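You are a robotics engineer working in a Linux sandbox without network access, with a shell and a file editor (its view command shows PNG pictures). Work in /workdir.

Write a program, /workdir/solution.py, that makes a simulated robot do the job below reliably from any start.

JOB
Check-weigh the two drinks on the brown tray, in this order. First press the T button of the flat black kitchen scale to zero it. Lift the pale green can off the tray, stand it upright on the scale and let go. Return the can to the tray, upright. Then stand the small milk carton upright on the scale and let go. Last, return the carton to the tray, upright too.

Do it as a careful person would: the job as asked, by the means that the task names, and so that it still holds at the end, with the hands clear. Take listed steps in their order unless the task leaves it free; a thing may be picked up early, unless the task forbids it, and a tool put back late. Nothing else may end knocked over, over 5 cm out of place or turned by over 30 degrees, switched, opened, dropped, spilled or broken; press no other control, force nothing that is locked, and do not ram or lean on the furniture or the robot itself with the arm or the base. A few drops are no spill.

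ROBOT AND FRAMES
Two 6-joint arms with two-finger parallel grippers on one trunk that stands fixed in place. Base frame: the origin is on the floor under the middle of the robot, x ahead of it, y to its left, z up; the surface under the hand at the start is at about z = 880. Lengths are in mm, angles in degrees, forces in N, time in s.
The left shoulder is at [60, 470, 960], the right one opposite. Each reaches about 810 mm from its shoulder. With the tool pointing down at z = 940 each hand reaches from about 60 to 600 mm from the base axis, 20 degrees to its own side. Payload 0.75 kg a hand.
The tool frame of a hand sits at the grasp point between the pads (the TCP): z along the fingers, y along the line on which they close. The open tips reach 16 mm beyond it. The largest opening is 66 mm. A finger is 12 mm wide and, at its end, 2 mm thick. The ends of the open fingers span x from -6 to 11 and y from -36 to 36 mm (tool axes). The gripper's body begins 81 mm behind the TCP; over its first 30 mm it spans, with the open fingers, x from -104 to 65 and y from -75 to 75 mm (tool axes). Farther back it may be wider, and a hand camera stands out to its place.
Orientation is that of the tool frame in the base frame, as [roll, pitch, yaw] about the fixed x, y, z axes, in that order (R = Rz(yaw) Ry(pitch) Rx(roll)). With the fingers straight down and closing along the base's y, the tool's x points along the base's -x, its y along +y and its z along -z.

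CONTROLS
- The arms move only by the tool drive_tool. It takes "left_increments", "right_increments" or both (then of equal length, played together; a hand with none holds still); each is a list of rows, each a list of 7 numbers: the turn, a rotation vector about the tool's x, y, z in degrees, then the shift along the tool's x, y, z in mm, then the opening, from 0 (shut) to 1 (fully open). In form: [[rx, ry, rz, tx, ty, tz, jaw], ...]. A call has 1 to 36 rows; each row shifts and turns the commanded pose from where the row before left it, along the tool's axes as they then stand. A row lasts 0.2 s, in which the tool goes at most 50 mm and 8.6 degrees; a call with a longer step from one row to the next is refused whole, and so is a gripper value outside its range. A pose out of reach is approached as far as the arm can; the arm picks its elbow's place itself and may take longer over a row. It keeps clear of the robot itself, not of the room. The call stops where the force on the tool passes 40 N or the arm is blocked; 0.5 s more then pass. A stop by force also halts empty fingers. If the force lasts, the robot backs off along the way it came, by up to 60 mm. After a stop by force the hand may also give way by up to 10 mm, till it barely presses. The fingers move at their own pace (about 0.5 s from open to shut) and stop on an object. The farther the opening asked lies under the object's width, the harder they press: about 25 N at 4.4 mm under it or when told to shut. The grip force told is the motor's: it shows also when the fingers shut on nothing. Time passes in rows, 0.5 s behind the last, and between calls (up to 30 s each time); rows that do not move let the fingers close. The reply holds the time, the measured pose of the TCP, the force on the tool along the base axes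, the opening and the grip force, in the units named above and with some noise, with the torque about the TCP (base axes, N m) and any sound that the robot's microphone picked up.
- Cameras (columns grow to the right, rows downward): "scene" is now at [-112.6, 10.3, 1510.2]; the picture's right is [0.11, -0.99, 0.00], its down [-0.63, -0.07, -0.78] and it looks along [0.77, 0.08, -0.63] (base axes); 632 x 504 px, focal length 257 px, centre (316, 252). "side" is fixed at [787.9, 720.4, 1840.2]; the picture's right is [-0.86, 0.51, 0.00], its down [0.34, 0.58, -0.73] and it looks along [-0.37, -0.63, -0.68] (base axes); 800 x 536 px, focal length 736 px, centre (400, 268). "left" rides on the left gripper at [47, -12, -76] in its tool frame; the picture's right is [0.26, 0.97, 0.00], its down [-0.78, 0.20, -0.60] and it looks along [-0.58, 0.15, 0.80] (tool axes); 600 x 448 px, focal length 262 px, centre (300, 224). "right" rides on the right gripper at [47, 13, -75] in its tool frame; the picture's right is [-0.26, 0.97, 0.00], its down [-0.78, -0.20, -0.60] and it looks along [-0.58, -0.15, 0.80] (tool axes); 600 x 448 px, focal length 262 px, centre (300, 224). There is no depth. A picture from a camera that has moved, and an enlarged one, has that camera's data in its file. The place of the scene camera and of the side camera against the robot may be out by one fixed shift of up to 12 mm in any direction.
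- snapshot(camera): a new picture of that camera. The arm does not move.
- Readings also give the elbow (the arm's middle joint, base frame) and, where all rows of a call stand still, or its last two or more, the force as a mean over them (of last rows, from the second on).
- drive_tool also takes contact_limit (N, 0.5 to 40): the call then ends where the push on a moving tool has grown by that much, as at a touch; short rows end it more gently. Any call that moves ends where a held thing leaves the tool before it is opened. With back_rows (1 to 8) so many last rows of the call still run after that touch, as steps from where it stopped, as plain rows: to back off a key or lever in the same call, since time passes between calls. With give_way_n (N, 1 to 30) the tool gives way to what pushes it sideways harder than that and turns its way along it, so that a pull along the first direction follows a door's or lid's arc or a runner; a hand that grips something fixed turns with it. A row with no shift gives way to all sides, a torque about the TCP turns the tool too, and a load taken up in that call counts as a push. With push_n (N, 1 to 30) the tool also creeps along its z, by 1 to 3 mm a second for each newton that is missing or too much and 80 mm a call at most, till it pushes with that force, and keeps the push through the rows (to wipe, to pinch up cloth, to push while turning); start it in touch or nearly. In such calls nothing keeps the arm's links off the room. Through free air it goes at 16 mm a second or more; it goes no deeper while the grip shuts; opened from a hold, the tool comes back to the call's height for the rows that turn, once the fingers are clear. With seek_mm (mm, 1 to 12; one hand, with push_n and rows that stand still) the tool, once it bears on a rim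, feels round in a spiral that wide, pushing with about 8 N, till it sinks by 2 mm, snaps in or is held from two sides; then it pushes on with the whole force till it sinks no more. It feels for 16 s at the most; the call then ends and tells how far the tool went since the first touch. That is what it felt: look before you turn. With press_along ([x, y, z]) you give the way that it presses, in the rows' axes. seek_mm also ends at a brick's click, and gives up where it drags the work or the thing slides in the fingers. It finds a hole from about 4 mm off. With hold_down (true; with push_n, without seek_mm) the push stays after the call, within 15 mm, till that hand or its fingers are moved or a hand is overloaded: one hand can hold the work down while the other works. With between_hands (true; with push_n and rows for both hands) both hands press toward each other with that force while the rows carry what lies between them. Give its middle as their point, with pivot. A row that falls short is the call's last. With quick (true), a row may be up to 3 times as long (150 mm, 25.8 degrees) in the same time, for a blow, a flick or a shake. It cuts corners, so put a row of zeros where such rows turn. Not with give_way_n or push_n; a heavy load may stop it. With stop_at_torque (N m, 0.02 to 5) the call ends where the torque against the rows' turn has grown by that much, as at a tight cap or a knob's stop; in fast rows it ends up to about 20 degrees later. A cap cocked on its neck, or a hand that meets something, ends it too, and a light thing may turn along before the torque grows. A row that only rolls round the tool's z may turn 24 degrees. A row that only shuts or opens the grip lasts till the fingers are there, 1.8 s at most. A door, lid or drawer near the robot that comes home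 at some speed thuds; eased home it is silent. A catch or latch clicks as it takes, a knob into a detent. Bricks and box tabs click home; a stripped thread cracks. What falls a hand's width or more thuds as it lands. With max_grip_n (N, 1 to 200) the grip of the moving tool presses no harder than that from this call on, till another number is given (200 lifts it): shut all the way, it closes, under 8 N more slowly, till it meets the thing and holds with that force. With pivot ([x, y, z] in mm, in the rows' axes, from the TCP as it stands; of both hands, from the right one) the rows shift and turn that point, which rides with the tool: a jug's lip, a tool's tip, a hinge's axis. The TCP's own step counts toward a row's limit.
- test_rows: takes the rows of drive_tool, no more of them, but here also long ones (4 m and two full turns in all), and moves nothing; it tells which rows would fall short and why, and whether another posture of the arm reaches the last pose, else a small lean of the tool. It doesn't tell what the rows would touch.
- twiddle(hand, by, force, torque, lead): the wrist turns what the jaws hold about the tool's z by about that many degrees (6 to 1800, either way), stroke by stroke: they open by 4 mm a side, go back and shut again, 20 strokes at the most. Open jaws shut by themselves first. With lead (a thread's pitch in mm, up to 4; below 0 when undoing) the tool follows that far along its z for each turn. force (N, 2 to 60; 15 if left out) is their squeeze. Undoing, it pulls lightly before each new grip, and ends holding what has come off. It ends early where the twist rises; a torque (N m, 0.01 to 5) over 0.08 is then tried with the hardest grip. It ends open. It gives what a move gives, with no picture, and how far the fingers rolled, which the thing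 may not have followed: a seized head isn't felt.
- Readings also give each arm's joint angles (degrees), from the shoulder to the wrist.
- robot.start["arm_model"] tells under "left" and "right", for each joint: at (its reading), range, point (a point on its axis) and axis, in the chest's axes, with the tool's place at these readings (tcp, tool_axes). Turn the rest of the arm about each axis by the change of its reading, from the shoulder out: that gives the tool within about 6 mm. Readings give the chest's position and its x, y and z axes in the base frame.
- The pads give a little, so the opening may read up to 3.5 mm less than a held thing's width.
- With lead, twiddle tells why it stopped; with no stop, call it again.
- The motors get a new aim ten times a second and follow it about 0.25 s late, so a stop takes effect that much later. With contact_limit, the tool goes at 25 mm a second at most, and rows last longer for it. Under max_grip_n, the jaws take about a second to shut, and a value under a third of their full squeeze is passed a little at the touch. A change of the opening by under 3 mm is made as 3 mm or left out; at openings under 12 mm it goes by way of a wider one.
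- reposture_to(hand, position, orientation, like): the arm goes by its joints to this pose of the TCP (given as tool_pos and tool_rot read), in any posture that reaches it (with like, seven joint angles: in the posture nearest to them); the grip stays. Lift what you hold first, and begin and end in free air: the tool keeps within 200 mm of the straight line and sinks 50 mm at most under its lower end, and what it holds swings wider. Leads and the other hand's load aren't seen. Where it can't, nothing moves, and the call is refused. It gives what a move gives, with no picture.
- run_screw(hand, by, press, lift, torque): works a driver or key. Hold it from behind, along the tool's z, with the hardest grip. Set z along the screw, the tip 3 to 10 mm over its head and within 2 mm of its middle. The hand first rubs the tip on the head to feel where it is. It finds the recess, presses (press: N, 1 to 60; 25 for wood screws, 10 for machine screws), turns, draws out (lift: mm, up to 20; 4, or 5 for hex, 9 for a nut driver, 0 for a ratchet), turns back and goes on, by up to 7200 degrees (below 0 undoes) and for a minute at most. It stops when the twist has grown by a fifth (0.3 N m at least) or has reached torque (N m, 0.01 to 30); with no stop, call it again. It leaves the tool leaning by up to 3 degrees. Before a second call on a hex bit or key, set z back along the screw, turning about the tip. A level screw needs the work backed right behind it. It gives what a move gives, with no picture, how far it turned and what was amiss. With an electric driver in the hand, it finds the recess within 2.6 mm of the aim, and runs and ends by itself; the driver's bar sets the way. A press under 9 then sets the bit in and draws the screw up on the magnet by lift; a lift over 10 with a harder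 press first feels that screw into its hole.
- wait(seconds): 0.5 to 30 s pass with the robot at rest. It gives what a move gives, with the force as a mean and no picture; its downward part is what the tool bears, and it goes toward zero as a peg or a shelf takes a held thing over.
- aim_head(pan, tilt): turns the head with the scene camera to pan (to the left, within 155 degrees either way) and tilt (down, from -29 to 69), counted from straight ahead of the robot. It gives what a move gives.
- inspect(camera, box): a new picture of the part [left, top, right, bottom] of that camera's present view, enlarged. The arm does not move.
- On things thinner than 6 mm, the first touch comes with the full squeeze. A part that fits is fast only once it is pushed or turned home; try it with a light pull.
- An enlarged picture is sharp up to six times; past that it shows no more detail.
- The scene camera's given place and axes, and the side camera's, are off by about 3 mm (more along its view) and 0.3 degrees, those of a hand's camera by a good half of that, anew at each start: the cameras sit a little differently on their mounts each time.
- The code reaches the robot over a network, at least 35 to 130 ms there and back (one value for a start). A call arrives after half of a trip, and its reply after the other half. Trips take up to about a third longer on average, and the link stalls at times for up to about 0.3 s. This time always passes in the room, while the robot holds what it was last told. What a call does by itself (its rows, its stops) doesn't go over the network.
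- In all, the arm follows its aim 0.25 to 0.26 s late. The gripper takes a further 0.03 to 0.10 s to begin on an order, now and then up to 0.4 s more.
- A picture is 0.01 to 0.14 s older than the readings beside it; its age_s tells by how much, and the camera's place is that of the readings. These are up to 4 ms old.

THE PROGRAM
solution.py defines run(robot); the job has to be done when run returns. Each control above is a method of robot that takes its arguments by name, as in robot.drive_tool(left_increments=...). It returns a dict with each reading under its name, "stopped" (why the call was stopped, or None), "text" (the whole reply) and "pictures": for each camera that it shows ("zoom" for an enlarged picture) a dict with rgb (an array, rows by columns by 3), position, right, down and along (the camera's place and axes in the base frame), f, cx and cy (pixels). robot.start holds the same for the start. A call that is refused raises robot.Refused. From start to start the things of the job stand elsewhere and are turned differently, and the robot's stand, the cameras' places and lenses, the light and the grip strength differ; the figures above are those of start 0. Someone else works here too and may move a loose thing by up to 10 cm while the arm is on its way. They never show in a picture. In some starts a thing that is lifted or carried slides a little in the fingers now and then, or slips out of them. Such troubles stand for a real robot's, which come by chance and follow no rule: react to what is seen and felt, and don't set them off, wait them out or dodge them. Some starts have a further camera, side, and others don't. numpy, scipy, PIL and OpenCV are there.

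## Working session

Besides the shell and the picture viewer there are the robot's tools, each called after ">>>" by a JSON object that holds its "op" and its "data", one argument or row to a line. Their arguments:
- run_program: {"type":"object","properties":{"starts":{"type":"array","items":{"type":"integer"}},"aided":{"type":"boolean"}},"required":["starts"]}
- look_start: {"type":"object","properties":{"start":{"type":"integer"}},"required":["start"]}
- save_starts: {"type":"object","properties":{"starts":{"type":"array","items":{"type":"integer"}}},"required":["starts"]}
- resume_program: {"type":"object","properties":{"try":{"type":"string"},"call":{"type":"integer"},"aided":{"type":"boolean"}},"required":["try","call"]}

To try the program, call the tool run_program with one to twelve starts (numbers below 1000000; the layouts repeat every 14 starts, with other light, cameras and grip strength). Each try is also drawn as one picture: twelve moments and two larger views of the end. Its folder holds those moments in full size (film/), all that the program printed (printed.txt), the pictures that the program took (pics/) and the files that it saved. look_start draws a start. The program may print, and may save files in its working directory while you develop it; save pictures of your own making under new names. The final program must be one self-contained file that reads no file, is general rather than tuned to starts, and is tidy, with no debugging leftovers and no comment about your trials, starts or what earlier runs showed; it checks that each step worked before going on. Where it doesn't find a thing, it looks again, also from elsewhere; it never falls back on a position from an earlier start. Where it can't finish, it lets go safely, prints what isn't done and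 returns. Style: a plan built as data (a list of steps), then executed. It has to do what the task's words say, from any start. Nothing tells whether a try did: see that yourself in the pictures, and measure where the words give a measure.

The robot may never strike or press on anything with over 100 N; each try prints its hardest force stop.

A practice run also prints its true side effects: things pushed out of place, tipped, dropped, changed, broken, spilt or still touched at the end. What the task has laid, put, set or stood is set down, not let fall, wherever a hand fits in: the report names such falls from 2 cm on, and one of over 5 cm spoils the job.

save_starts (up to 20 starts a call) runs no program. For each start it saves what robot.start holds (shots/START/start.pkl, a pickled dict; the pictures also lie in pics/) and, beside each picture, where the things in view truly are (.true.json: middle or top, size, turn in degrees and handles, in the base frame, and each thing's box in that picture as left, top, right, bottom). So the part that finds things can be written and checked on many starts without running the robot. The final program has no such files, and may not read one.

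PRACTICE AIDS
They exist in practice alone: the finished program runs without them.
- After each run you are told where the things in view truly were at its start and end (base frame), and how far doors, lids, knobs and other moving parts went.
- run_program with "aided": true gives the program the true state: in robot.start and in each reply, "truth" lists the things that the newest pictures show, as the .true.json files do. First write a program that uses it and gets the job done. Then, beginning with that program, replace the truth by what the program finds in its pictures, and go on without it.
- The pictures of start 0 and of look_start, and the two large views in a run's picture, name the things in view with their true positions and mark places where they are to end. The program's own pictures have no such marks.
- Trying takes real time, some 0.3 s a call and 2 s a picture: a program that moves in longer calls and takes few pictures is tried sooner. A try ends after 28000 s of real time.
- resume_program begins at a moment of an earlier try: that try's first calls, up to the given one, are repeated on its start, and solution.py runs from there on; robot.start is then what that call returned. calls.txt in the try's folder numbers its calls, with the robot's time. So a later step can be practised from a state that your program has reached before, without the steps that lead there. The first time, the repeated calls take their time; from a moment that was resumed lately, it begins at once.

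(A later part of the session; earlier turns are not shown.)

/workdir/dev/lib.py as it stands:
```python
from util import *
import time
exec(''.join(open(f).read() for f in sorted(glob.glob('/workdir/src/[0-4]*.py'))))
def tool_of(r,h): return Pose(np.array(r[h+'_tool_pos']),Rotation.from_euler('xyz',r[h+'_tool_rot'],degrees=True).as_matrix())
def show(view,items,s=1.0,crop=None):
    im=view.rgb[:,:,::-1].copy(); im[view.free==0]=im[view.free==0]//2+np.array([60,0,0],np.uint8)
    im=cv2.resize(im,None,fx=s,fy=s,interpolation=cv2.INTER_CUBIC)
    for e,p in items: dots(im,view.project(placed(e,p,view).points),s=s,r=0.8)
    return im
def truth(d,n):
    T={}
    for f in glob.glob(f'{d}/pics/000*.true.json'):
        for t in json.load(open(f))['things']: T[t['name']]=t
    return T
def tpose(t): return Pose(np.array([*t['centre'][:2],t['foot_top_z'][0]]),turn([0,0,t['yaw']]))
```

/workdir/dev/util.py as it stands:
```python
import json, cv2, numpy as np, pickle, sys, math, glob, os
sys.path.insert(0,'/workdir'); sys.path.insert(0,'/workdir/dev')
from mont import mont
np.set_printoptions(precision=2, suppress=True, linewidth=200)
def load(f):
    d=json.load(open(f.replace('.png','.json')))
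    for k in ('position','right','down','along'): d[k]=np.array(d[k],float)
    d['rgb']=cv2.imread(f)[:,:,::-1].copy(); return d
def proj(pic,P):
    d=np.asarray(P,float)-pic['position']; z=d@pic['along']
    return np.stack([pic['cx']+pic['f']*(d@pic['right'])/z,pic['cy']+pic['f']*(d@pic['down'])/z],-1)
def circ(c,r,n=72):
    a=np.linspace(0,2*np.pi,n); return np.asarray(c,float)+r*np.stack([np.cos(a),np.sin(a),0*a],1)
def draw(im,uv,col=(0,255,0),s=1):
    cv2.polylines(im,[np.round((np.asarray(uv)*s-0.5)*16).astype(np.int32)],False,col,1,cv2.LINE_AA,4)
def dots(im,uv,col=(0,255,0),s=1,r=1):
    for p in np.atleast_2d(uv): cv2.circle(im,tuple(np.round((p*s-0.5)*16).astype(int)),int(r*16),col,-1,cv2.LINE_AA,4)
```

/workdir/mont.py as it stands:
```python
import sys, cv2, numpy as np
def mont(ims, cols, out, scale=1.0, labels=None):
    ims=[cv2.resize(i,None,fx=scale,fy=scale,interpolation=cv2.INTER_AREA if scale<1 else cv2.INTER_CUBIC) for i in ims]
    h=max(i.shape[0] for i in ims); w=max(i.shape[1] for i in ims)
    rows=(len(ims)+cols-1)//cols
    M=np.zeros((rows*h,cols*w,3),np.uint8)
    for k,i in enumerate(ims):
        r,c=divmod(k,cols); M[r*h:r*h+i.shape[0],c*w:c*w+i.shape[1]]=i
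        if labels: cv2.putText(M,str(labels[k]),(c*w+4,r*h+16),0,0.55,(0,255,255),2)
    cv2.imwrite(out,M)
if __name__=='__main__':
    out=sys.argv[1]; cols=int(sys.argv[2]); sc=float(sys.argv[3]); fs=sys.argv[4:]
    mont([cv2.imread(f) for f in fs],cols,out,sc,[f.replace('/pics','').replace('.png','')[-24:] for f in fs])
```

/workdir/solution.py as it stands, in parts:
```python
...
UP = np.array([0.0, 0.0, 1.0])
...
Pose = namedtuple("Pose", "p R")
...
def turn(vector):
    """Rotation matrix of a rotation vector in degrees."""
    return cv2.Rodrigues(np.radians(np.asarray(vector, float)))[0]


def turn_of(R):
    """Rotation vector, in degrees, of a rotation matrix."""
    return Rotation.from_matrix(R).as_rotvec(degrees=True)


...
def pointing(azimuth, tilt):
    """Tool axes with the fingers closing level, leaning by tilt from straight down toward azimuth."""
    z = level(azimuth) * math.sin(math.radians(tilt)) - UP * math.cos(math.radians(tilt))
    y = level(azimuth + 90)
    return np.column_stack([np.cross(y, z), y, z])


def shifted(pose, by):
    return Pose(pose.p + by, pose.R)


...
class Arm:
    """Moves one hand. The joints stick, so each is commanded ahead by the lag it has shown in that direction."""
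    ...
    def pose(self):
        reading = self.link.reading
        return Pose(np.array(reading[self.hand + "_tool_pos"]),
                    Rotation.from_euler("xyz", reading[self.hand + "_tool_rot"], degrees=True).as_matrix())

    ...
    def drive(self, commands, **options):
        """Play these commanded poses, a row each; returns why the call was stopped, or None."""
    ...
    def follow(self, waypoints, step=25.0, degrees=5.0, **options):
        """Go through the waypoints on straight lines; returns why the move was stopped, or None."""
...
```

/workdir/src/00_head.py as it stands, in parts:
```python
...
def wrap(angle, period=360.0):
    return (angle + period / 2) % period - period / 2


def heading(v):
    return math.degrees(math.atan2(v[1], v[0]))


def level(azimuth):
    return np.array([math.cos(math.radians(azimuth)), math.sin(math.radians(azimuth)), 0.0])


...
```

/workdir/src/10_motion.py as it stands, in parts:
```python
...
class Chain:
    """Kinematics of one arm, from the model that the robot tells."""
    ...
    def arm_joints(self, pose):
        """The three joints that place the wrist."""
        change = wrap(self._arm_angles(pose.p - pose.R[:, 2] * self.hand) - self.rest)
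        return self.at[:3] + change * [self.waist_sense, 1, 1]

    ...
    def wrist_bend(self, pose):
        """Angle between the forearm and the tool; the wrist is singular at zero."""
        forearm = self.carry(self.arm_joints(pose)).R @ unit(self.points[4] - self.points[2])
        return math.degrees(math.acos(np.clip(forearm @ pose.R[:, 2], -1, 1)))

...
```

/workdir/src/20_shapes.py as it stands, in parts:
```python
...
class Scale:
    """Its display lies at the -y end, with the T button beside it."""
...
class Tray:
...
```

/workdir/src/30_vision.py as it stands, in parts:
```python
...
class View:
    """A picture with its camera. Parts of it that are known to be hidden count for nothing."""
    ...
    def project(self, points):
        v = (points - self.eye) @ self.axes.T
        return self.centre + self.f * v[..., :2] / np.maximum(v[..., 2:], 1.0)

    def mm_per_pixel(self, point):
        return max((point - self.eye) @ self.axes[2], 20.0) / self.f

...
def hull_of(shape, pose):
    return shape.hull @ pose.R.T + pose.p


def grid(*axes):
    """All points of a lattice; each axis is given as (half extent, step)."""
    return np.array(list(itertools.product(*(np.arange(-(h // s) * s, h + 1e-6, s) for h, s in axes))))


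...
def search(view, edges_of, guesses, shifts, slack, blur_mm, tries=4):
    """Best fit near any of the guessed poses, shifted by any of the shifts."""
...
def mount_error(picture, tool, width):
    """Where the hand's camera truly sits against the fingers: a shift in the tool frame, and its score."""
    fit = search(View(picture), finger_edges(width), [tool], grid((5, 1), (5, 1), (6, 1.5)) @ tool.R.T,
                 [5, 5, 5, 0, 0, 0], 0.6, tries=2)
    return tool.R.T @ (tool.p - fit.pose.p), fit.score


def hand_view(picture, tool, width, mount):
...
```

View /workdir/v/a.png

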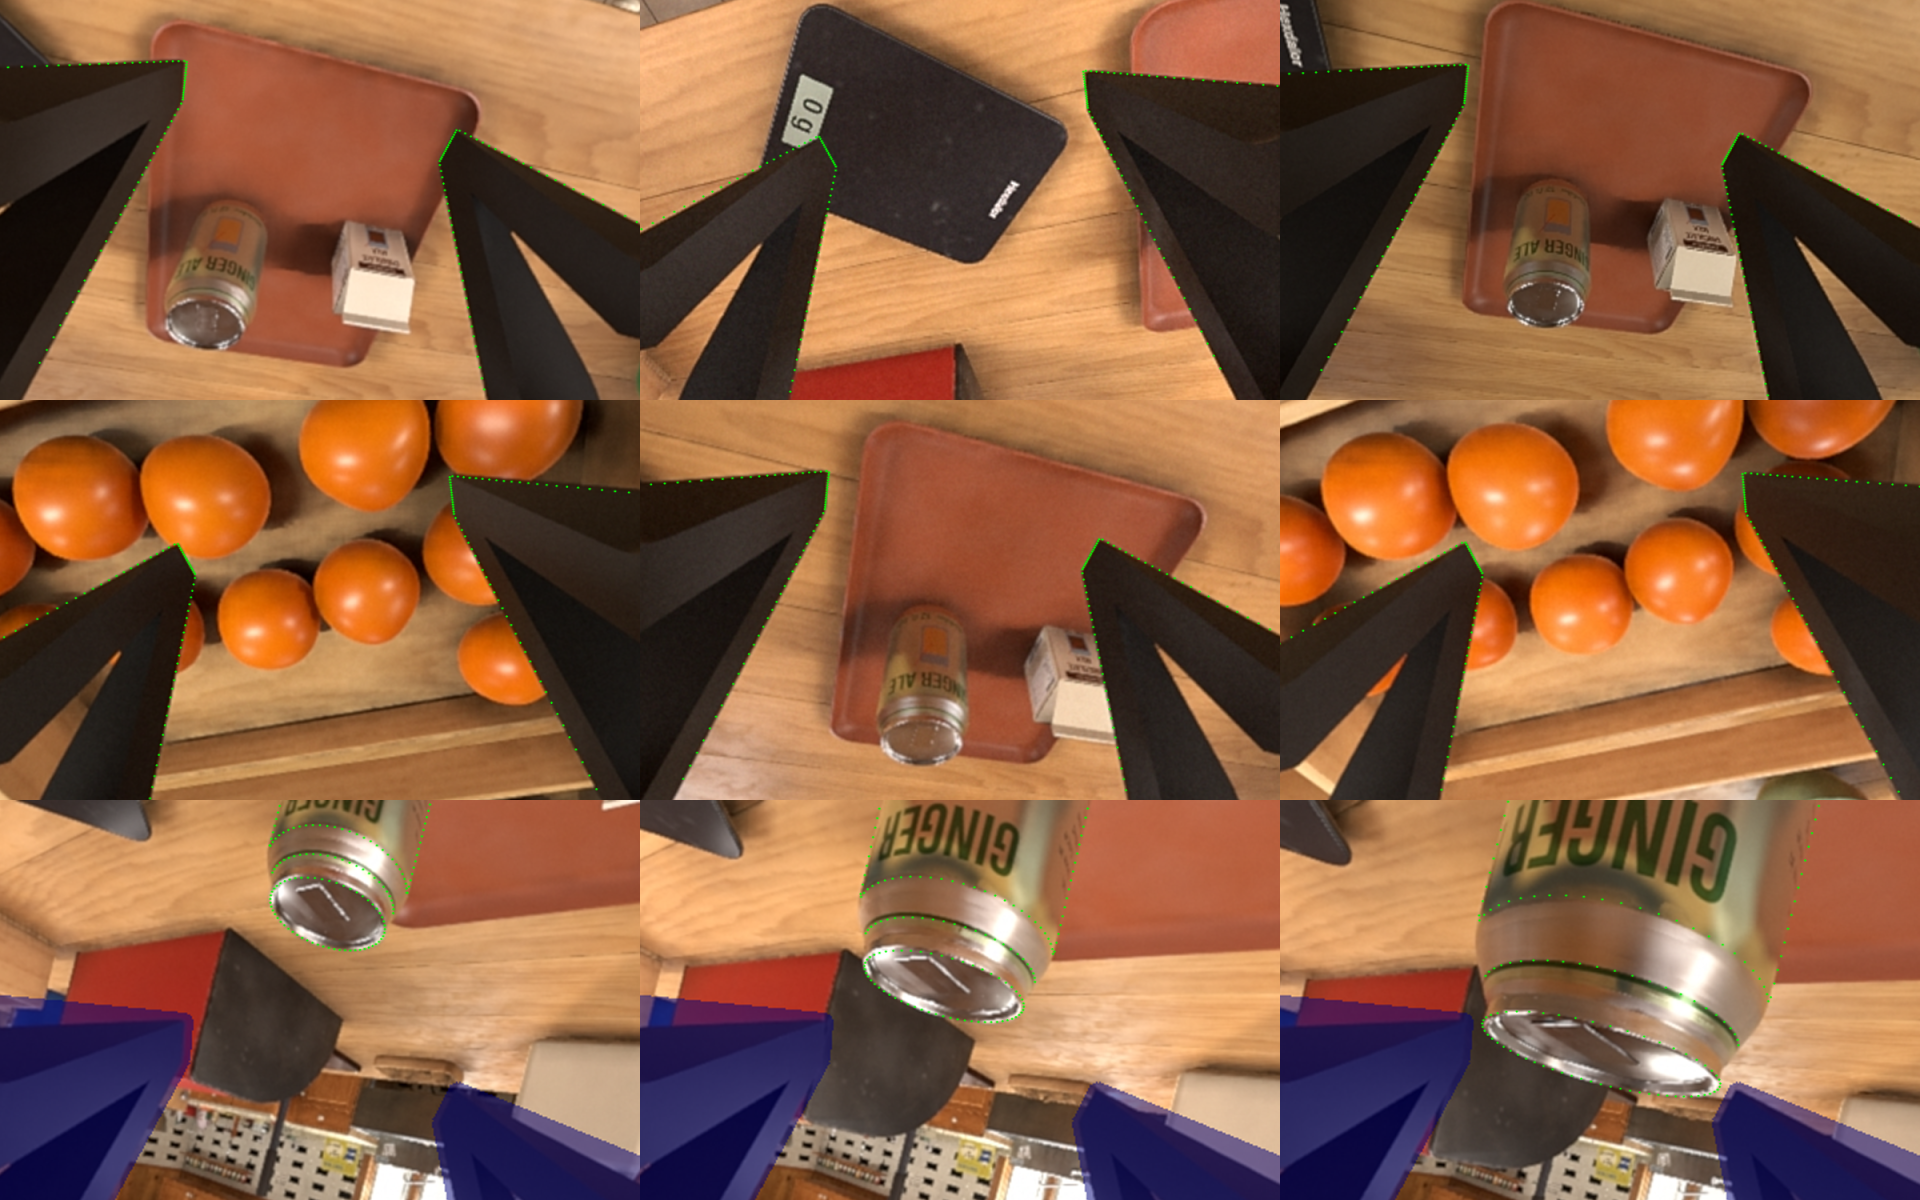

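```bash
cd /workdir; cat > dev/link.py <<'E'
import pickle
np.set_printoptions(precision=1, suppress=True, linewidth=200)
class Link:
    def __init__(s,robot): s.robot=robot; s.reading=robot.start; s.truth={}; s.note(robot.start); s.seen=set(l.split(':')[0] for l in robot.start['text'].split('\n'))
    def note(s,r):
        for t in r.get('truth') or []: s.truth[t['name']]=t
    def call(s,name,**kw):
        r=getattr(s.robot,name)(**kw); s.note(r)
        if 'left_tool_pos' in r:
            s.reading=r
            for l in r['text'].split('\n'):
                if l.split(':')[0] not in s.seen and 'joints allow' not in l and 'mean force' not in l: print('   !!',l)
        return r
    def snap(s,c): return s.call('snapshot',camera=c)['pictures'][c]
    def zoom(s,c,P,half):
        v=View(s.robot.start['pictures'][c]); u=v.project(np.array(P,float)); H,W=v.rgb.shape[:2]; h=half/v.mm_per_pixel(np.array(P,float))
        return s.call('inspect',camera=c,box=[int(max(0,u[0]-h*1.25)),int(max(0,u[1]-h)),int(min(W,u[0]+h*1.25)),int(min(H,u[1]+h))])['pictures']['zoom']
def jaws(A,j,n=4,**kw):
    A.jaw=j; A.drive([A.command]*n,**kw); return A.width, A.link.reading[A.hand+'_finger_force']
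def see(A,mount,shape,guess,r=15):
    v=hand_view(A.link.snap(A.hand),A.pose,A.width,mount)
    return search(v,shape.edges,[guess],grid((r,3),(r,3),(r,3)),[20,20,20,4,4,4 if shape.symmetry else 0],1.5)
def tp(t): return Pose(np.array([*t['centre'][:2],t['foot_top_z'][0]]),turn([0,0,t['yaw']]))
E
cat > dev/e6.py <<'E'
def run(robot):
    L=Link(robot); A=Arm(L,'left'); B=Arm(L,'right')
    mount,_=mount_error(robot.start['pictures']['left'],A.pose,66)
    B.follow([Pose(np.array([190,-340,1120.]),pointing(0,0))])
    can=Pose(tp(L.truth['empty soda can']).p,np.eye(3)); az=-20; R=pointing(az,55)
    def at(d,h): return Pose(can.p+can.R@[0,0,122]+h*UP+d*R[:,2],R)
    def look():
        nonlocal can
        f=see(A,mount,Can,can); can=f.pose
        top=can.p+can.R@[0,0,122]; rel=pointing(az,0).T@(A.pose.p-top)
        print('  score %.2f'%f.score,'tcp rel top (back,left,down)',rel,'tilt',turn_of(can.R),'true',L.truth['empty soda can']['centre'],L.truth['empty soda can']['tilt'])
    A.follow([at(-60,25)]); look()
    for d in (-8,8,22):
        A.follow([at(d,30)],step=15); look()
        for h in (10,3,-4):
            A.follow([at(d,h)],step=5); look()
            print('d',d,'h',h,'shut',jaws(A,0.5,7,max_grip_n=6)); 
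            if h==-4: look(); L.zoom('side',can.p+[0,0,110],70)
            print('   open',jaws(A,1,3,max_grip_n=200))
        A.follow([shifted(A.pose,35*UP)],step=8)
E
cat src/[0-3]*.py dev/link.py dev/e6.py > solution.py
```

```text
(no output)
```

>>> {"op": "run_program", "data": {
  "starts": [0],
  "aided": true
}}

```text
start 0: the program ran to its end; ended at 68 s after 54 calls; force stops 0; side effects: soda can is still touched; picture: runs/007_start0/film.png
truly, at the start (base frame, mm): kitchen scale tare button middle [359.0, -286.0, 899.0], slid to -0.0 (shut 0.0, open 2.0); empty soda can middle [480.0, 70.0, 945.0], turned -90.0 degrees; kitchen scale middle [375.0, -185.0, 889.0], turned -42.0 degrees; mess tray middle [480.0, 120.0, 890.0], turned 0.0 degrees; chocolate milk carton middle [480.0, 200.0, 933.0], turned -90.0 degrees
truly, at the end (base frame, mm): kitchen scale tare button middle [359.0, -286.0, 899.0], slid to -0.0 (shut 0.0, open 2.0); empty soda can middle [592.0, 23.0, 974.0], turned -96.0 degrees; kitchen scale middle [375.0, -185.0, 889.0], turned -42.0 degrees; mess tray middle [480.0, 120.0, 890.0], turned 0.0 degrees; chocolate milk carton middle [480.0, 200.0, 933.0], turned -90.0 degrees; orange middle [366.0, -659.0, 921.0], turned -101.0 degrees; scale platter middle [995.0, 150.0, 1075.0], slid to -0.0 (shut -1.0, open 16.0); portion scale middle [995.0, 150.0, 963.0], turned 90.0 degrees; bread bin middle [769.0, -400.0, 972.0], turned 90.0 degrees
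truly, parts that move: kitchen scale tare button slides from 0 (shut) to 2 (open) mm: -0 at the start, -0 to -0 on the way, -0 at the end; scale platter slides from -1 (shut) to 16 (open) mm: -0 at the start, -0 to -0 on the way, -0 at the end
  score 0.57 tcp rel top (back,left,down) [ 52.5  11.4 -56.7] tilt [ 1.2 -0.4 -0. ] true [480.0, 70.0, 945.0] 0
  score 0.60 tcp rel top (back,left,down) [  6.6   0.  -35. ] tilt [-1.7 -1.9  0. ] true [480.0, 70.0, 945.0] 0
  score 0.56 tcp rel top (back,left,down) [  5.3   1.7 -11.9] tilt [-0.2 -2.2 -0. ] true [480.0, 70.0, 945.0] 0
d -8 h 10 shut (56.8, 5.5)
   open (65.6, 0.1)
  score 0.54 tcp rel top (back,left,down) [ 6.7  1.1 -6.6] tilt [ 0.4 -2.9 -0. ] true [480.0, 70.0, 945.0] 0
d -8 h 3 shut (60.4, 5.4)
   open (66.0, 0.1)
  score 0.52 tcp rel top (back,left,down) [6.  0.4 0. ] tilt [ 0.1 -2.3 -0. ] true [480.0, 71.0, 945.0] 0
d -8 h -4 shut (64.8, 4.5)
  score 0.52 tcp rel top (back,left,down) [ 6.2  0.4 -0.3] tilt [ 0.  -2.4 -0. ] true [480.0, 70.0, 945.0] 0
   open (64.8, 4.5)
  score 0.29 tcp rel top (back,left,down) [ 1.2 -1.2 -7.2] tilt [ 0.2 -2.6 -0. ] true [489.0, 64.0, 968.0] 0
  score 0.52 tcp rel top (back,left,down) [6.6 0.3 0.3] tilt [ 0.2 -3.1 -0. ] true [497.0, 63.0, 964.0] 0
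d 8 h 10 shut (64.8, 4.9)
   open (64.8, 4.9)
  score 0.52 tcp rel top (back,left,down) [6.  0.7 0.3] tilt [ 0.  -3.3 -0. ] true [509.0, 58.0, 962.0] 0
d 8 h 3 shut (64.8, 3.8)
   open (64.8, 4.3)
  score 0.52 tcp rel top (back,left,down) [6.5 0.6 0. ] tilt [ 0.3 -2.5 -0. ] true [520.0, 54.0, 953.0] 0
d 8 h -4 shut (64.8, 4.9)
  score 0.52 tcp rel top (back,left,down) [ 6.7  0.5 -0. ] tilt [ 0.2 -2.5 -0. ] true [520.0, 54.0, 953.0] 0
   open (64.8, 3.9)
  score 0.54 tcp rel top (back,left,down) [6.7 0.  0. ] tilt [ 0.3 -2.1 -0. ] true [540.0, 44.0, 967.0] 1
  score 0.54 tcp rel top (back,left,down) [ 6.8  0.4 -0.4] tilt [ 0.3 -2.2 -0. ] true [562.0, 34.0, 962.0] 0
d 22 h 10 shut (64.8, 4.0)
   open (64.8, 4.4)
  score 0.45 tcp rel top (back,left,down) [5.6 2.5 1.5] tilt [-0.9  1.5 -0. ] true [582.0, 28.0, 952.0] 5
d 22 h 3 shut (64.8, 4.7)
   open (64.8, 4.7)
  score 0.28 tcp rel top (back,left,down) [-17.3  19.1  15.2] tilt [ 1.8 -0.8  0. ] true [593.0, 23.0, 951.0] 21
d 22 h -4 shut (64.4, 4.6)
  score 0.35 tcp rel top (back,left,down) [-6.2 20.7 13.2] tilt [ 0.8 -0.4  0. ] true [593.0, 23.0, 950.0] 21
   open (64.4, 4.1)
```

```bash
cd /workdir; python3 - <<'E'
s=open('dev/e6.py').read()
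s=s.replace("for d in (-8,8,22):","for d in (28,16,4):").replace("for h in (10,3,-4):","for h in (12,6,0,-8):").replace("h==-4","h==-8")
s=s.replace("            print('   open'","            if A.width>62.4: print('   squeeze',jaws(A,0,5,max_grip_n=200))\n            print('   open'")
s=s.replace("        A.follow([shifted(A.pose,35*UP)],step=8)","        if A.width<65: return\n        A.follow([shifted(A.pose,40*UP)],step=8)")
open('dev/e6.py','w').write(s)
E
cat src/[0-3]*.py dev/link.py dev/e6.py > solution.py
```

```text
(no output)
```

>>> {"op": "run_program", "data": {
  "starts": [0],
  "aided": true
}}

```text
start 0: the program ran to its end; ended at 90 s after 67 calls; force stops 0; side effects: none; picture: runs/008_start0/film.png
truly, at the start (base frame, mm): kitchen scale tare button middle [359.0, -286.0, 899.0], slid to -0.0 (shut 0.0, open 2.0); empty soda can middle [480.0, 70.0, 945.0], turned -90.0 degrees; kitchen scale middle [375.0, -185.0, 889.0], turned -42.0 degrees; mess tray middle [480.0, 120.0, 890.0], turned 0.0 degrees; chocolate milk carton middle [480.0, 200.0, 933.0], turned -90.0 degrees
truly, at the end (base frame, mm): kitchen scale tare button middle [359.0, -286.0, 899.0], slid to -0.0 (shut 0.0, open 2.0); empty soda can middle [483.0, 68.0, 945.0], turned -92.0 degrees; kitchen scale middle [375.0, -185.0, 889.0], turned -42.0 degrees; mess tray middle [480.0, 120.0, 890.0], turned 0.0 degrees; chocolate milk carton middle [480.0, 200.0, 933.0], turned -90.0 degrees; orange middle [366.0, -659.0, 921.0], turned -101.0 degrees
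truly, parts that move: kitchen scale tare button slides from 0 (shut) to 2 (open) mm: -0 at the start, -0 to -0 on the way, -0 at the end
0. ] true [480.0, 70.0, 945.0] 0
  score 0.60 tcp rel top (back,left,down) [-22.7   1.1   3.4] tilt [ 0.1 -2.1  0. ] true [480.0, 70.0, 945.0] 0
d 28 h 12 shut (53.4, 5.1)
   open (66.0, 0.1)
  score 0.57 tcp rel top (back,left,down) [-21.5  -0.8  10.9] tilt [ 0.2 -4.9  0. ] true [480.0, 70.0, 945.0] 0
d 28 h 6 shut (57.8, 5.1)
   open (65.8, 0.1)
  score 0.55 tcp rel top (back,left,down) [-24.8   3.1  20.2] tilt [ 0.5 -7.9  0. ] true [480.0, 70.0, 945.0] 0
d 28 h 0 shut (58.5, 3.7)
   open (66.0, 0.1)
  score 0.51 tcp rel top (back,left,down) [-11.9   0.5  16.7] tilt [ 2.6 -5.7 -0.1] true [480.0, 71.0, 945.0] 0
d 28 h -8 shut (58.7, 3.9)
  score 0.56 tcp rel top (back,left,down) [-17.5   2.5  25.4] tilt [ 0.2 -8.3  0. ] true [480.0, 69.0, 945.0] 1
   open (65.6, 0.0)
  score 0.68 tcp rel top (back,left,down) [-17.   -6.  -24.2] tilt [ 0.2 -1.6  0. ] true [480.0, 70.0, 945.0] 0
  score 0.59 tcp rel top (back,left,down) [-13.3   0.3  -4.3] tilt [-0.3 -2.4  0. ] true [480.0, 70.0, 945.0] 0
d 16 h 12 shut (51.7, 5.1)
   open (65.6, 0.0)
  score 0.51 tcp rel top (back,left,down) [-12.5  -1.4   6. ] tilt [-1.2 -1.3  0. ] true [480.0, 69.0, 945.0] 0
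d 16 h 6 shut (59.8, 5.9)
   open (66.0, 0.0)
  score 0.52 tcp rel top (back,left,down) [-7.1 -1.4 10. ] tilt [ 1.2 -1.4  0. ] true [480.0, 69.0, 945.0] 0
d 16 h 0 shut (60.7, 5.8)
   open (65.6, 0.0)
  score 0.52 tcp rel top (back,left,down) [-14.2  -0.1  18.4] tilt [ 2.4 -3.6  0. ] true [481.0, 68.0, 945.0] 0
d 16 h -8 shut (59.7, 5.1)
  score 0.52 tcp rel top (back,left,down) [-14.1   0.2  19.1] tilt [ 2.7 -5.   0. ] true [481.0, 68.0, 945.0] 0
   open (65.6, 0.0)
  score 0.61 tcp rel top (back,left,down) [ -2.   -0.9 -28.8] tilt [ 1.8 -2.4  0. ] true [481.0, 68.0, 945.0] 0
  score 0.60 tcp rel top (back,left,down) [ -3.2   1.7 -11.2] tilt [-0.2 -2.3  0.1] true [481.0, 68.0, 945.0] 0
d 4 h 12 shut (55.8, 5.2)
   open (65.6, 0.1)
  score 0.57 tcp rel top (back,left,down) [-3.5 -0.9 -1.1] tilt [ 0.  -2.8  0.1] true [481.0, 68.0, 945.0] 0
d 4 h 6 shut (61.5, 4.7)
   open (65.5, 0.1)
  score 0.52 tcp rel top (back,left,down) [ 0.2 -1.4  3.1] tilt [ 0.  -2.9  0.1] true [482.0, 67.0, 945.0] 0
d 4 h 0 shut (64.1, 4.2)
   squeeze (60.2, 22.1)
   open (66.0, 0.0)
  score 0.48 tcp rel top (back,left,down) [ 0.5  0.  13.6] tilt [ 0.4 -5.7  0. ] true [483.0, 67.0, 945.0] 0
d 4 h -8 shut (61.5, 4.0)
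  score 0.45 tcp rel top (back,left,down) [ 5.5 -1.3 13.9] tilt [-0.4 -6.7  0.1] true [483.0, 68.0, 945.0] 0
   open (65.6, 0.1)
```

```bash
cd /workdir; head -4 runs/008_start0/printed.txt; cd runs/008_start0/pics; ls *_left.png *zoom.png | tr '\n' ' '; python3 ../../../mont.py ../../../v/a.png 3 0.9 $(ls *_left.png | sed -n '3,4p;6,8p') $(ls *_zoom.png | sed -n 1p)
```

```text
  score 0.56 tcp rel top (back,left,down) [ 52.    9.8 -55.3] tilt [ 0.8 -0.2  0. ] true [480.0, 70.0, 945.0] 0
  score 0.64 tcp rel top (back,left,down) [-24.3   1.3 -14.1] tilt [ 0.4 -1.6  0. ] true [480.0, 70.0, 945.0] 0
  score 0.60 tcp rel top (back,left,down) [-22.7   1.1   3.4] tilt [ 0.1 -2.1  0. ] true [480.0, 70.0, 945.0] 0
d 28 h 12 shut (53.4, 5.1)
000_left.png 004_left.png 006_left.png 008_left.png 013_left.png 018_left.png 023_left.png 026_left.png 027_zoom.png 031_left.png 034_left.png 039_left.png 044_left.png 049_left.png 051_left.png 052_zoom.png 057_left.png 060_left.png 065_left.png 069_left.png 076_left.png 078_left.png 079_zoom.png 
```

View /workdir/v/a.png

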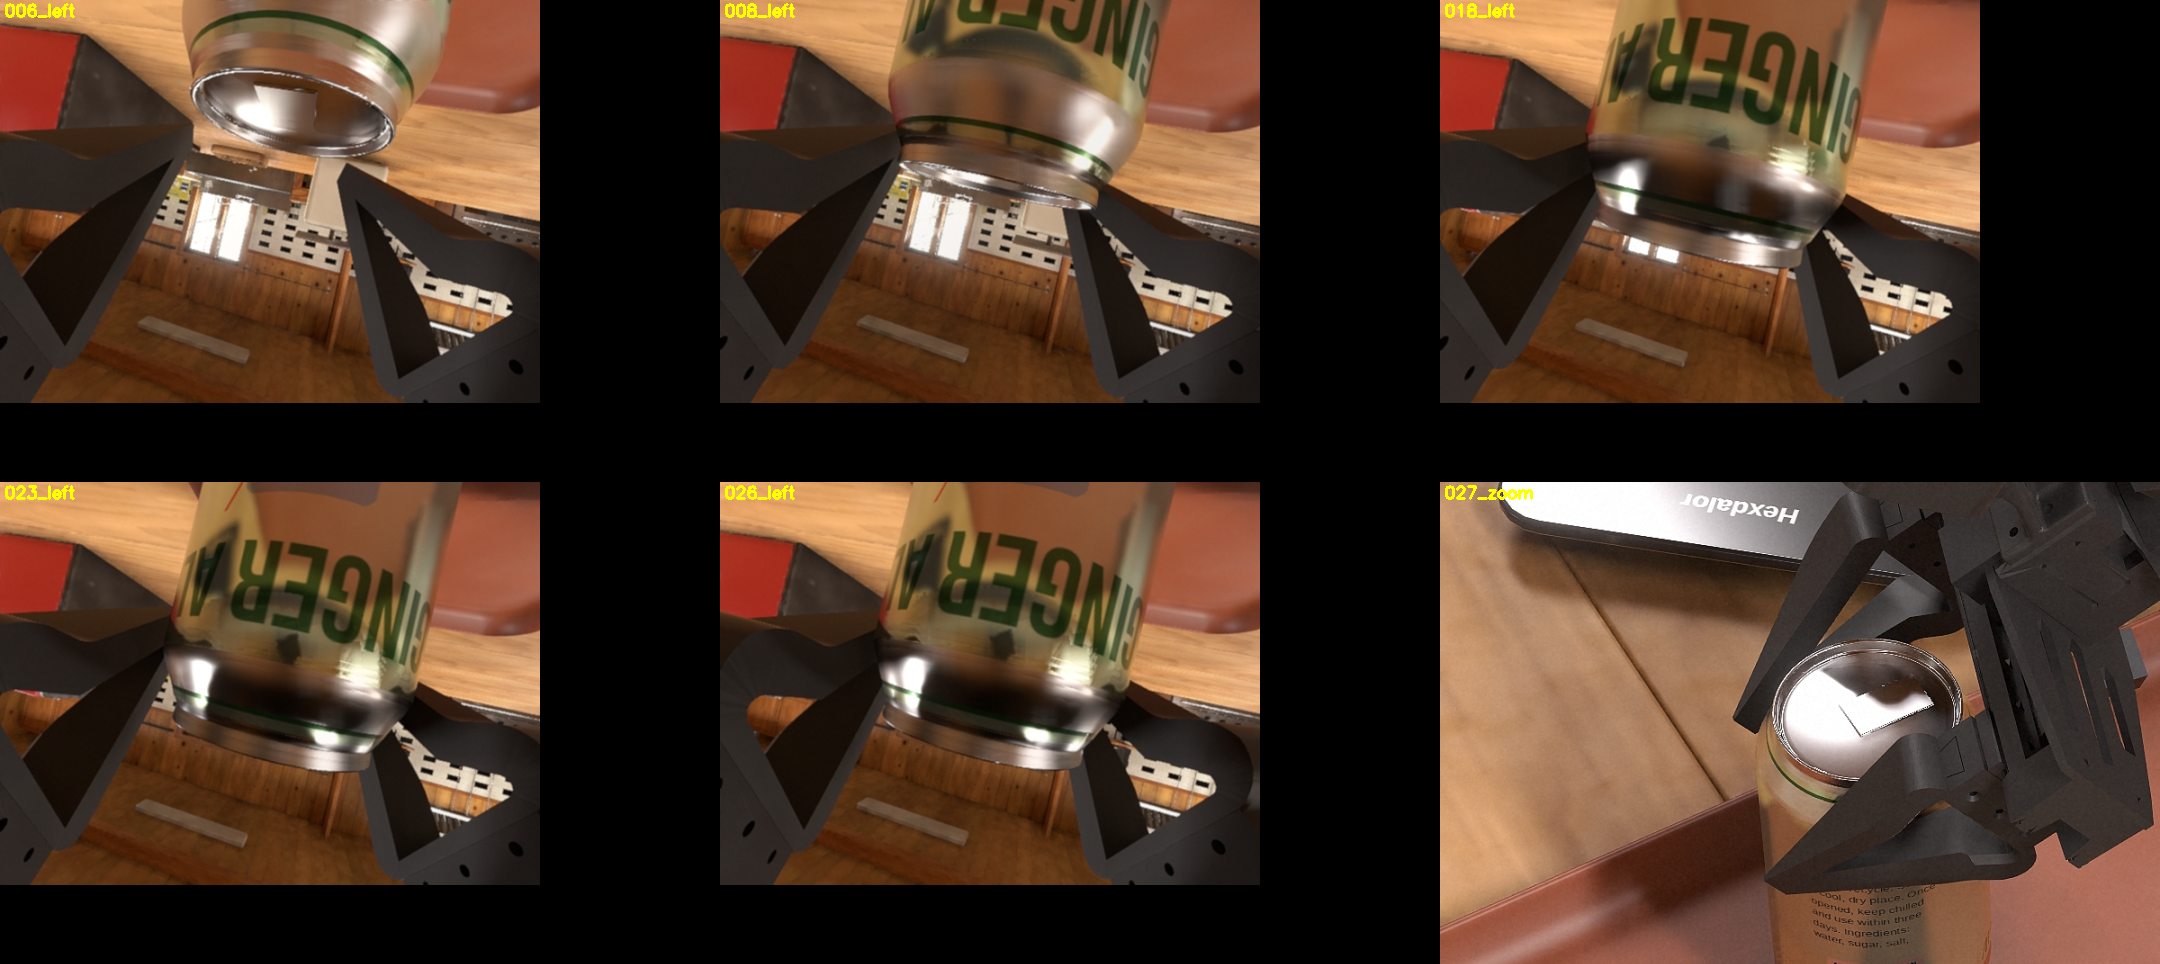

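```bash
cd /workdir; cat > src/40_plan.py <<'E'
# ---------------------------------------------------------------- grips and paths

LONGEST_STRETCH = 594.0     # shoulder to wrist, with the elbow still a little bent
CARRY_LIFT = 17.0           # a carried drink's foot over the tray's rim
LEAST_GAP = 14.0            # between a hand, or what it holds, and the other drink

# Points on the outside of the open hand and the wrist, in the tool frame.
HAND = np.concatenate([
    [[x, s * y, z] for s in (1, -1) for x, y, z in ((9, 36, 17), (-4, 36, 17), (15, 46, -12), (-14, 40, -12),
                                                     (21, 58, -42), (-25, 46, -42), (26, 68, -62))],
    list(itertools.product((-40, 0, 38), (-75, -38, 0, 38, 75), (-81, -111))),
    list(itertools.product((62,), (-22, 22), (-66, -92))),
    list(itertools.product((-35, 35), (-35, 35), (-145, -185, -230)))]).astype(float)

Grip = namedtuple("Grip", "hand azimuth tilt")
Spot = namedtuple("Spot", "p azimuth")              # where a drink's foot is, and which way the hand then points
Leg = namedtuple("Leg", "grip route cost")          # one pick, carry and set-down


def grasp_pose(shape, foot, azimuth, tilt):
    """The can is as wide as the open fingertips, so it is taken deep in the jaws, where they stand wider."""
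    R = pointing(azimuth, tilt)
    if shape is Can:
        return Pose(foot + 100 * UP + 24 * R[:, 2], R)
    return Pose(foot + 51 * UP - R @ [2, 0, 14], R)


def hover_pose(shape, foot, azimuth, tilt):
    """Straight over the grasp, with the fingertips and the hand's camera above the drink."""
    grasp = grasp_pose(shape, foot, azimuth, tilt)
    tips, camera = (grasp.p[2] + grasp.R[2] @ point for point in ([9, 0, 17], [47, 0, -75]))
    top = foot[2] + shape.height
    return shifted(grasp, max(top + (-2 if shape is Can else 7) - tips, top + 12 - camera) * UP)


def look_pose(shape, foot, azimuth, tilt):
    """Farther back, where the hand's camera has the drink well in view and the hand clears both drinks."""
    R = pointing(azimuth, tilt)
    p = foot + (shape.height + 8) * UP - 100 * R[:, 2]
    lowest = p[2] + (HAND @ R[2]).min()
    return Pose(p + max(0.0, foot[2] + Can.height + 16 - lowest) * UP, R)


def gap(points, shape, pose):
    """Distance from the nearest of these points to a drink, taken as an upright column."""
    hull = hull_of(shape, pose)
    middle = (hull.min(0) + hull.max(0)) / 2
    radius = np.linalg.norm((hull - middle)[:, :2], axis=1).max()
    beside = np.linalg.norm((points - middle)[..., :2], axis=-1) - radius
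    return np.hypot(np.maximum(beside, 0), np.maximum(points[..., 2] - hull[:, 2].max(), 0)).min()


def inside(shape, pose, point):
    """How far a point lies inside the outline of the tray or the scale; below zero outside."""
    local = (point - pose.p) @ pose.R
    return np.minimum(shape.half_x - np.abs(local[..., 0]), shape.half_y - np.abs(local[..., 1]))


class Planner:
    """Chooses the hand, the grip and a low route round the other drink."""

    def __init__(self, chains, places, shape):
        self.chains, self.places, self.shape = chains, places, shape
        self.other = Carton if shape is Can else Can
        self.tray, self.scale = places[Tray], places[Scale]
        self.carry_height = self.tray.p[2] + Tray.height + CARRY_LIFT

    def radial(self, hand, point):
        return heading(point - self.chains[hand].shoulder)

    def pose_cost(self, hand, pose, load=None):
        """Infinite for a pose out of reach or too near something; otherwise higher the less room there is."""
        chain = self.chains[hand]
        stretch = chain.stretch(pose)
        if stretch > LONGEST_STRETCH or chain.arm_joints(pose)[1] > chain.range[1, 1] - 4:
            return math.inf
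        points = HAND @ pose.R.T + pose.p
        room = gap(points, self.other, self.places[self.other])
        if load is not None:
            room = min(room, gap(load, self.other, self.places[self.other]) - self.shape.radius)
        bend = chain.wrist_bend(pose)
        if room < LEAST_GAP or bend < 9 or points[:, 2].min() < self.tray.p[2] + Tray.height + 9:
            return math.inf
        return max(0, 40 - room) + 1.5 * max(0, 24 - bend) + 0.6 * max(0, stretch - 575)

    def spot_cost(self, hand, spot, tilt):
        """Cost of taking or leaving the drink at a spot."""
        worst = 0.0
        for pose_at in (hover_pose, grasp_pose, look_pose):
            worst = max(worst, self.pose_cost(hand, pose_at(self.shape, *spot, tilt)))
            if worst == math.inf:
                break
        return worst + 0.25 * abs(wrap(spot.azimuth - self.radial(hand, spot.p)))

    def azimuths(self, hand, point, turned=None):
        """Ways that the hand may point at a drink; a carton that stands so turned is taken across its walls."""
        radial = self.radial(hand, point)
        if turned is None or self.shape is Can:
            return [radial + off for off in (0, -12, 12, -24, 24, -38, 38)]
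        offs = wrap(turned + np.arange(4) * 90 - radial)
        return [radial + off for off in offs if abs(off) < 65]

    def scale_points(self):
        """Points on the scale's plate clear of its display and button, each with a cost."""
        for x, y in itertools.product((0, -14, 14, -28, 28), (8, -8, 24, -24, 40)):
            yield self.scale.p + self.scale.R @ [x, y, Scale.height], 0.02 * (x * x + (y - 5) ** 2)

    def tray_points(self, wanted):
        """Free points on the tray's floor, each with a cost that grows with its distance from the wanted one."""
        local = [(wanted - self.tray.p) @ self.tray.R + [x, y, 0] for x, y in ((0, 0), *grid((15, 15), (15, 15)))]
        for x, y, _ in local + [(x, y, 0) for x, y in grid((120, 30), (66, 22))]:
            point = self.tray.p + self.tray.R @ [x, y, Tray.floor]
            room = gap(point, self.other, self.places[self.other]) - self.shape.radius
            if inside(Tray, self.tray, point) >= 54 and room > 30:
                yield point, 0.3 * np.linalg.norm((point - wanted)[:2])

    def ends(self, hand, tilt, points, turned=None):
        """The best few spots among these points, as (cost, spot)."""
        found = []
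        for point, cost in sorted(points, key=lambda pair: pair[1]):
            if len(found) >= 4 and cost > found[3][0]:
                break
            if np.linalg.norm(point - self.chains[hand].shoulder) < LONGEST_STRETCH + 220 * math.sin(math.radians(tilt)):
                spots = [Spot(point, azimuth) for azimuth in self.azimuths(hand, point, turned)]
                found += [(cost + self.spot_cost(hand, spot, tilt), spot) for spot in spots]
                found = sorted((pair for pair in found if pair[0] < math.inf), key=lambda pair: pair[0])
        return found[:4]

    def along(self, hand, start, vias, end):
        """Spots at carrying height from start to end; the hand's angle to the arm changes evenly."""
        corners = np.array([[*p[:2], self.carry_height] for p in (start.p, *vias, end.p)])
        lengths = np.r_[0, np.cumsum(np.linalg.norm(np.diff(corners, axis=0), axis=1) + 1e-6)]
        marks = np.unique(np.r_[lengths, np.arange(0, lengths[-1], 25)])
        offs = [wrap(spot.azimuth - self.radial(hand, spot.p)) for spot in (start, end)]
        points = np.stack([np.interp(marks, lengths, column) for column in corners.T], 1)
        return [Spot(p, self.radial(hand, p) + np.interp(mark, lengths[[0, -1]], offs)) for p, mark in zip(points, marks)]

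    def route(self, grip, start, end):
        """The best route between two spots, as (cost, spots)."""
        other = self.places[self.other].p
        detours = [[other + radius * level(angle)] for radius in (105, 135, 170) for angle in range(0, 360, 30)]
        best = (math.inf, None)
        for vias in [[]] + detours:
            spots = self.along(grip.hand, start, vias, end)
            feet = np.array([spot.p for spot in spots])
            cost = 0.1 * np.linalg.norm(np.diff(feet, axis=0), axis=1).sum()
            astray = -np.maximum(inside(Tray, self.tray, feet), inside(Scale, self.scale, feet)).min()
            cost += 0.3 * max(0, astray)
            worst = 0.0
            for spot in spots:
                if cost + worst >= best[0]:
                    break
                worst = max(worst, self.pose_cost(grip.hand, grasp_pose(self.shape, *spot, grip.tilt), spot.p))
            if cost + worst < best[0]:
                best = (cost + worst, spots + [end])
        return best

    def leg(self, pose, points, hands=("left", "right")):
        """The best single carry of the drink from its pose to one of the points, or None."""
        options = []
        for hand, tilt in itertools.product(hands, (40, 48, 55, 62, 68) + ((74,) if self.shape is Can else ())):
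            starts = self.ends(hand, tilt, [(pose.p, 0.0)], heading(pose.R[:, 0]))
            ends = self.ends(hand, tilt, points) if starts else []
            options += [(a + b + 0.6 * abs(tilt - 48), Grip(hand, start.azimuth, tilt), start, end)
                        for (a, start), (b, end) in itertools.product(starts, ends)]
        legs = []
        for cost, grip, start, end in sorted(options, key=lambda option: option[0])[:40]:
            more, route = self.route(grip, start, end)
            if route:
                legs.append(Leg(grip, route, cost + more))
            if len(legs) == 4:
                break
        return min(legs, key=lambda leg: leg.cost, default=None)


E
cat > dev/t10.py <<'E'
from lib import *
N={Can:'empty soda can',Carton:'chocolate milk carton',Scale:'kitchen scale',Tray:'mess tray'}
for i in range(14):
    s=pickle.load(open(f'shots/{i}/start.pkl','rb')); T=truth(f'shots/{i}',0)
    places={k:tpose(T[n]) for k,n in N.items()}; ch={h:Chain(s,h) for h in ('left','right')}
    for sh in (Can,Carton):
        t0=time.time(); P=Planner(ch,places,sh); leg=P.leg(places[sh],list(P.scale_points()))
        if leg is None: print(i,sh.name,'NONE',round(time.time()-t0,1)); continue
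        e=leg.route[-1]; b=[ch[leg.grip.hand].wrist_bend(grasp_pose(sh,*sp,leg.grip.tilt)) for sp in leg.route]
        print(i,sh.name,leg.grip.hand,'az %.0f->%.0f'%(leg.grip.azimuth,e.azimuth),'tilt',leg.grip.tilt,'cost %.0f'%leg.cost,'on scale',((e.p-places[Scale].p)@places[Scale].R)[:2],'minx %.0f'%min(sp.p[0] for sp in leg.route),'bend %.0f'%min(b),round(time.time()-t0,1))
E
python3 dev/t10.py
```

```text
0 can right az 52->18 tilt 48 cost 52 on scale [-0.  8.] minx 380 bend 27 0.2
0 carton left az -0->-52 tilt 55 cost 71 on scale [-14.   8.] minx 363 bend 24 0.2
1 can left az -2->-63 tilt 55 cost 69 on scale [-0. 24.] minx 372 bend 25 0.2
1 carton left az -0->-64 tilt 48 cost 79 on scale [-0.  8.] minx 363 bend 21 0.2
2 can right az 67->58 tilt 68 cost 83 on scale [0. 8.] minx 476 bend 19 0.2
2 carton left az -0->-45 tilt 68 cost 122 on scale [ 0. 24.] minx 310 bend 17 0.5
3 can right az 49->42 tilt 40 cost 33 on scale [-0.  8.] minx 376 bend 24 0.2
3 carton left az 0->-52 tilt 55 cost 69 on scale [14.  8.] minx 363 bend 26 0.2
4 can right az 67->66 tilt 68 cost 80 on scale [0. 8.] minx 391 bend 19 0.2
4 carton left az 0->-63 tilt 48 cost 80 on scale [14. -8.] minx 363 bend 20 0.2
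5 can right az 64->66 tilt 55 cost 38 on scale [-0.  8.] minx 413 bend 26 0.2
5 carton left az 0->-60 tilt 48 cost 63 on scale [ 0. -8.] minx 333 bend 21 0.2
6 can left az 1->-44 tilt 74 cost 131 on scale [-28. -24.] minx 466 bend 16 0.2
6 carton left az -0->-45 tilt 68 cost 107 on scale [ 0. -8.] minx 413 bend 17 0.4
7 can right az 49->33 tilt 40 cost 29 on scale [-0.  8.] minx 476 bend 27 0.2
7 carton left az 0->-47 tilt 68 cost 111 on scale [28. -8.] minx 333 bend 19 0.3
8 can left az -2->-57 tilt 55 cost 54 on scale [ 0. -8.] minx 433 bend 26 0.2
8 carton left az 0->-57 tilt 48 cost 70 on scale [ 0. -8.] minx 333 bend 19 0.2
9 can right az 49->33 tilt 40 cost 48 on scale [0. 8.] minx 390 bend 24 0.2
9 carton left az -0->-54 tilt 68 cost 122 on scale [-28.  24.] minx 363 bend 19 0.3
10 can left az -2->-64 tilt 48 cost 52 on scale [0. 8.] minx 344 bend 33 0.2
10 carton left az -0->-52 tilt 48 cost 65 on scale [0. 8.] minx 344 bend 26 0.2
11 can right az 67->63 tilt 68 cost 75 on scale [-0.  8.] minx 467 bend 20 0.2
11 carton left az -0->-56 tilt 55 cost 96 on scale [-14.   8.] minx 345 bend 13 0.2
12 can left az 1->-45 tilt 74 cost 121 on scale [ 0. 40.] minx 456 bend 16 0.2
12 carton left az 0->-46 tilt 62 cost 102 on scale [-0. 24.] minx 413 bend 19 0.4
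13 can right az 49->29 tilt 40 cost 47 on scale [0. 8.] minx 448 bend 25 0.2
13 carton NONE 0.0
```

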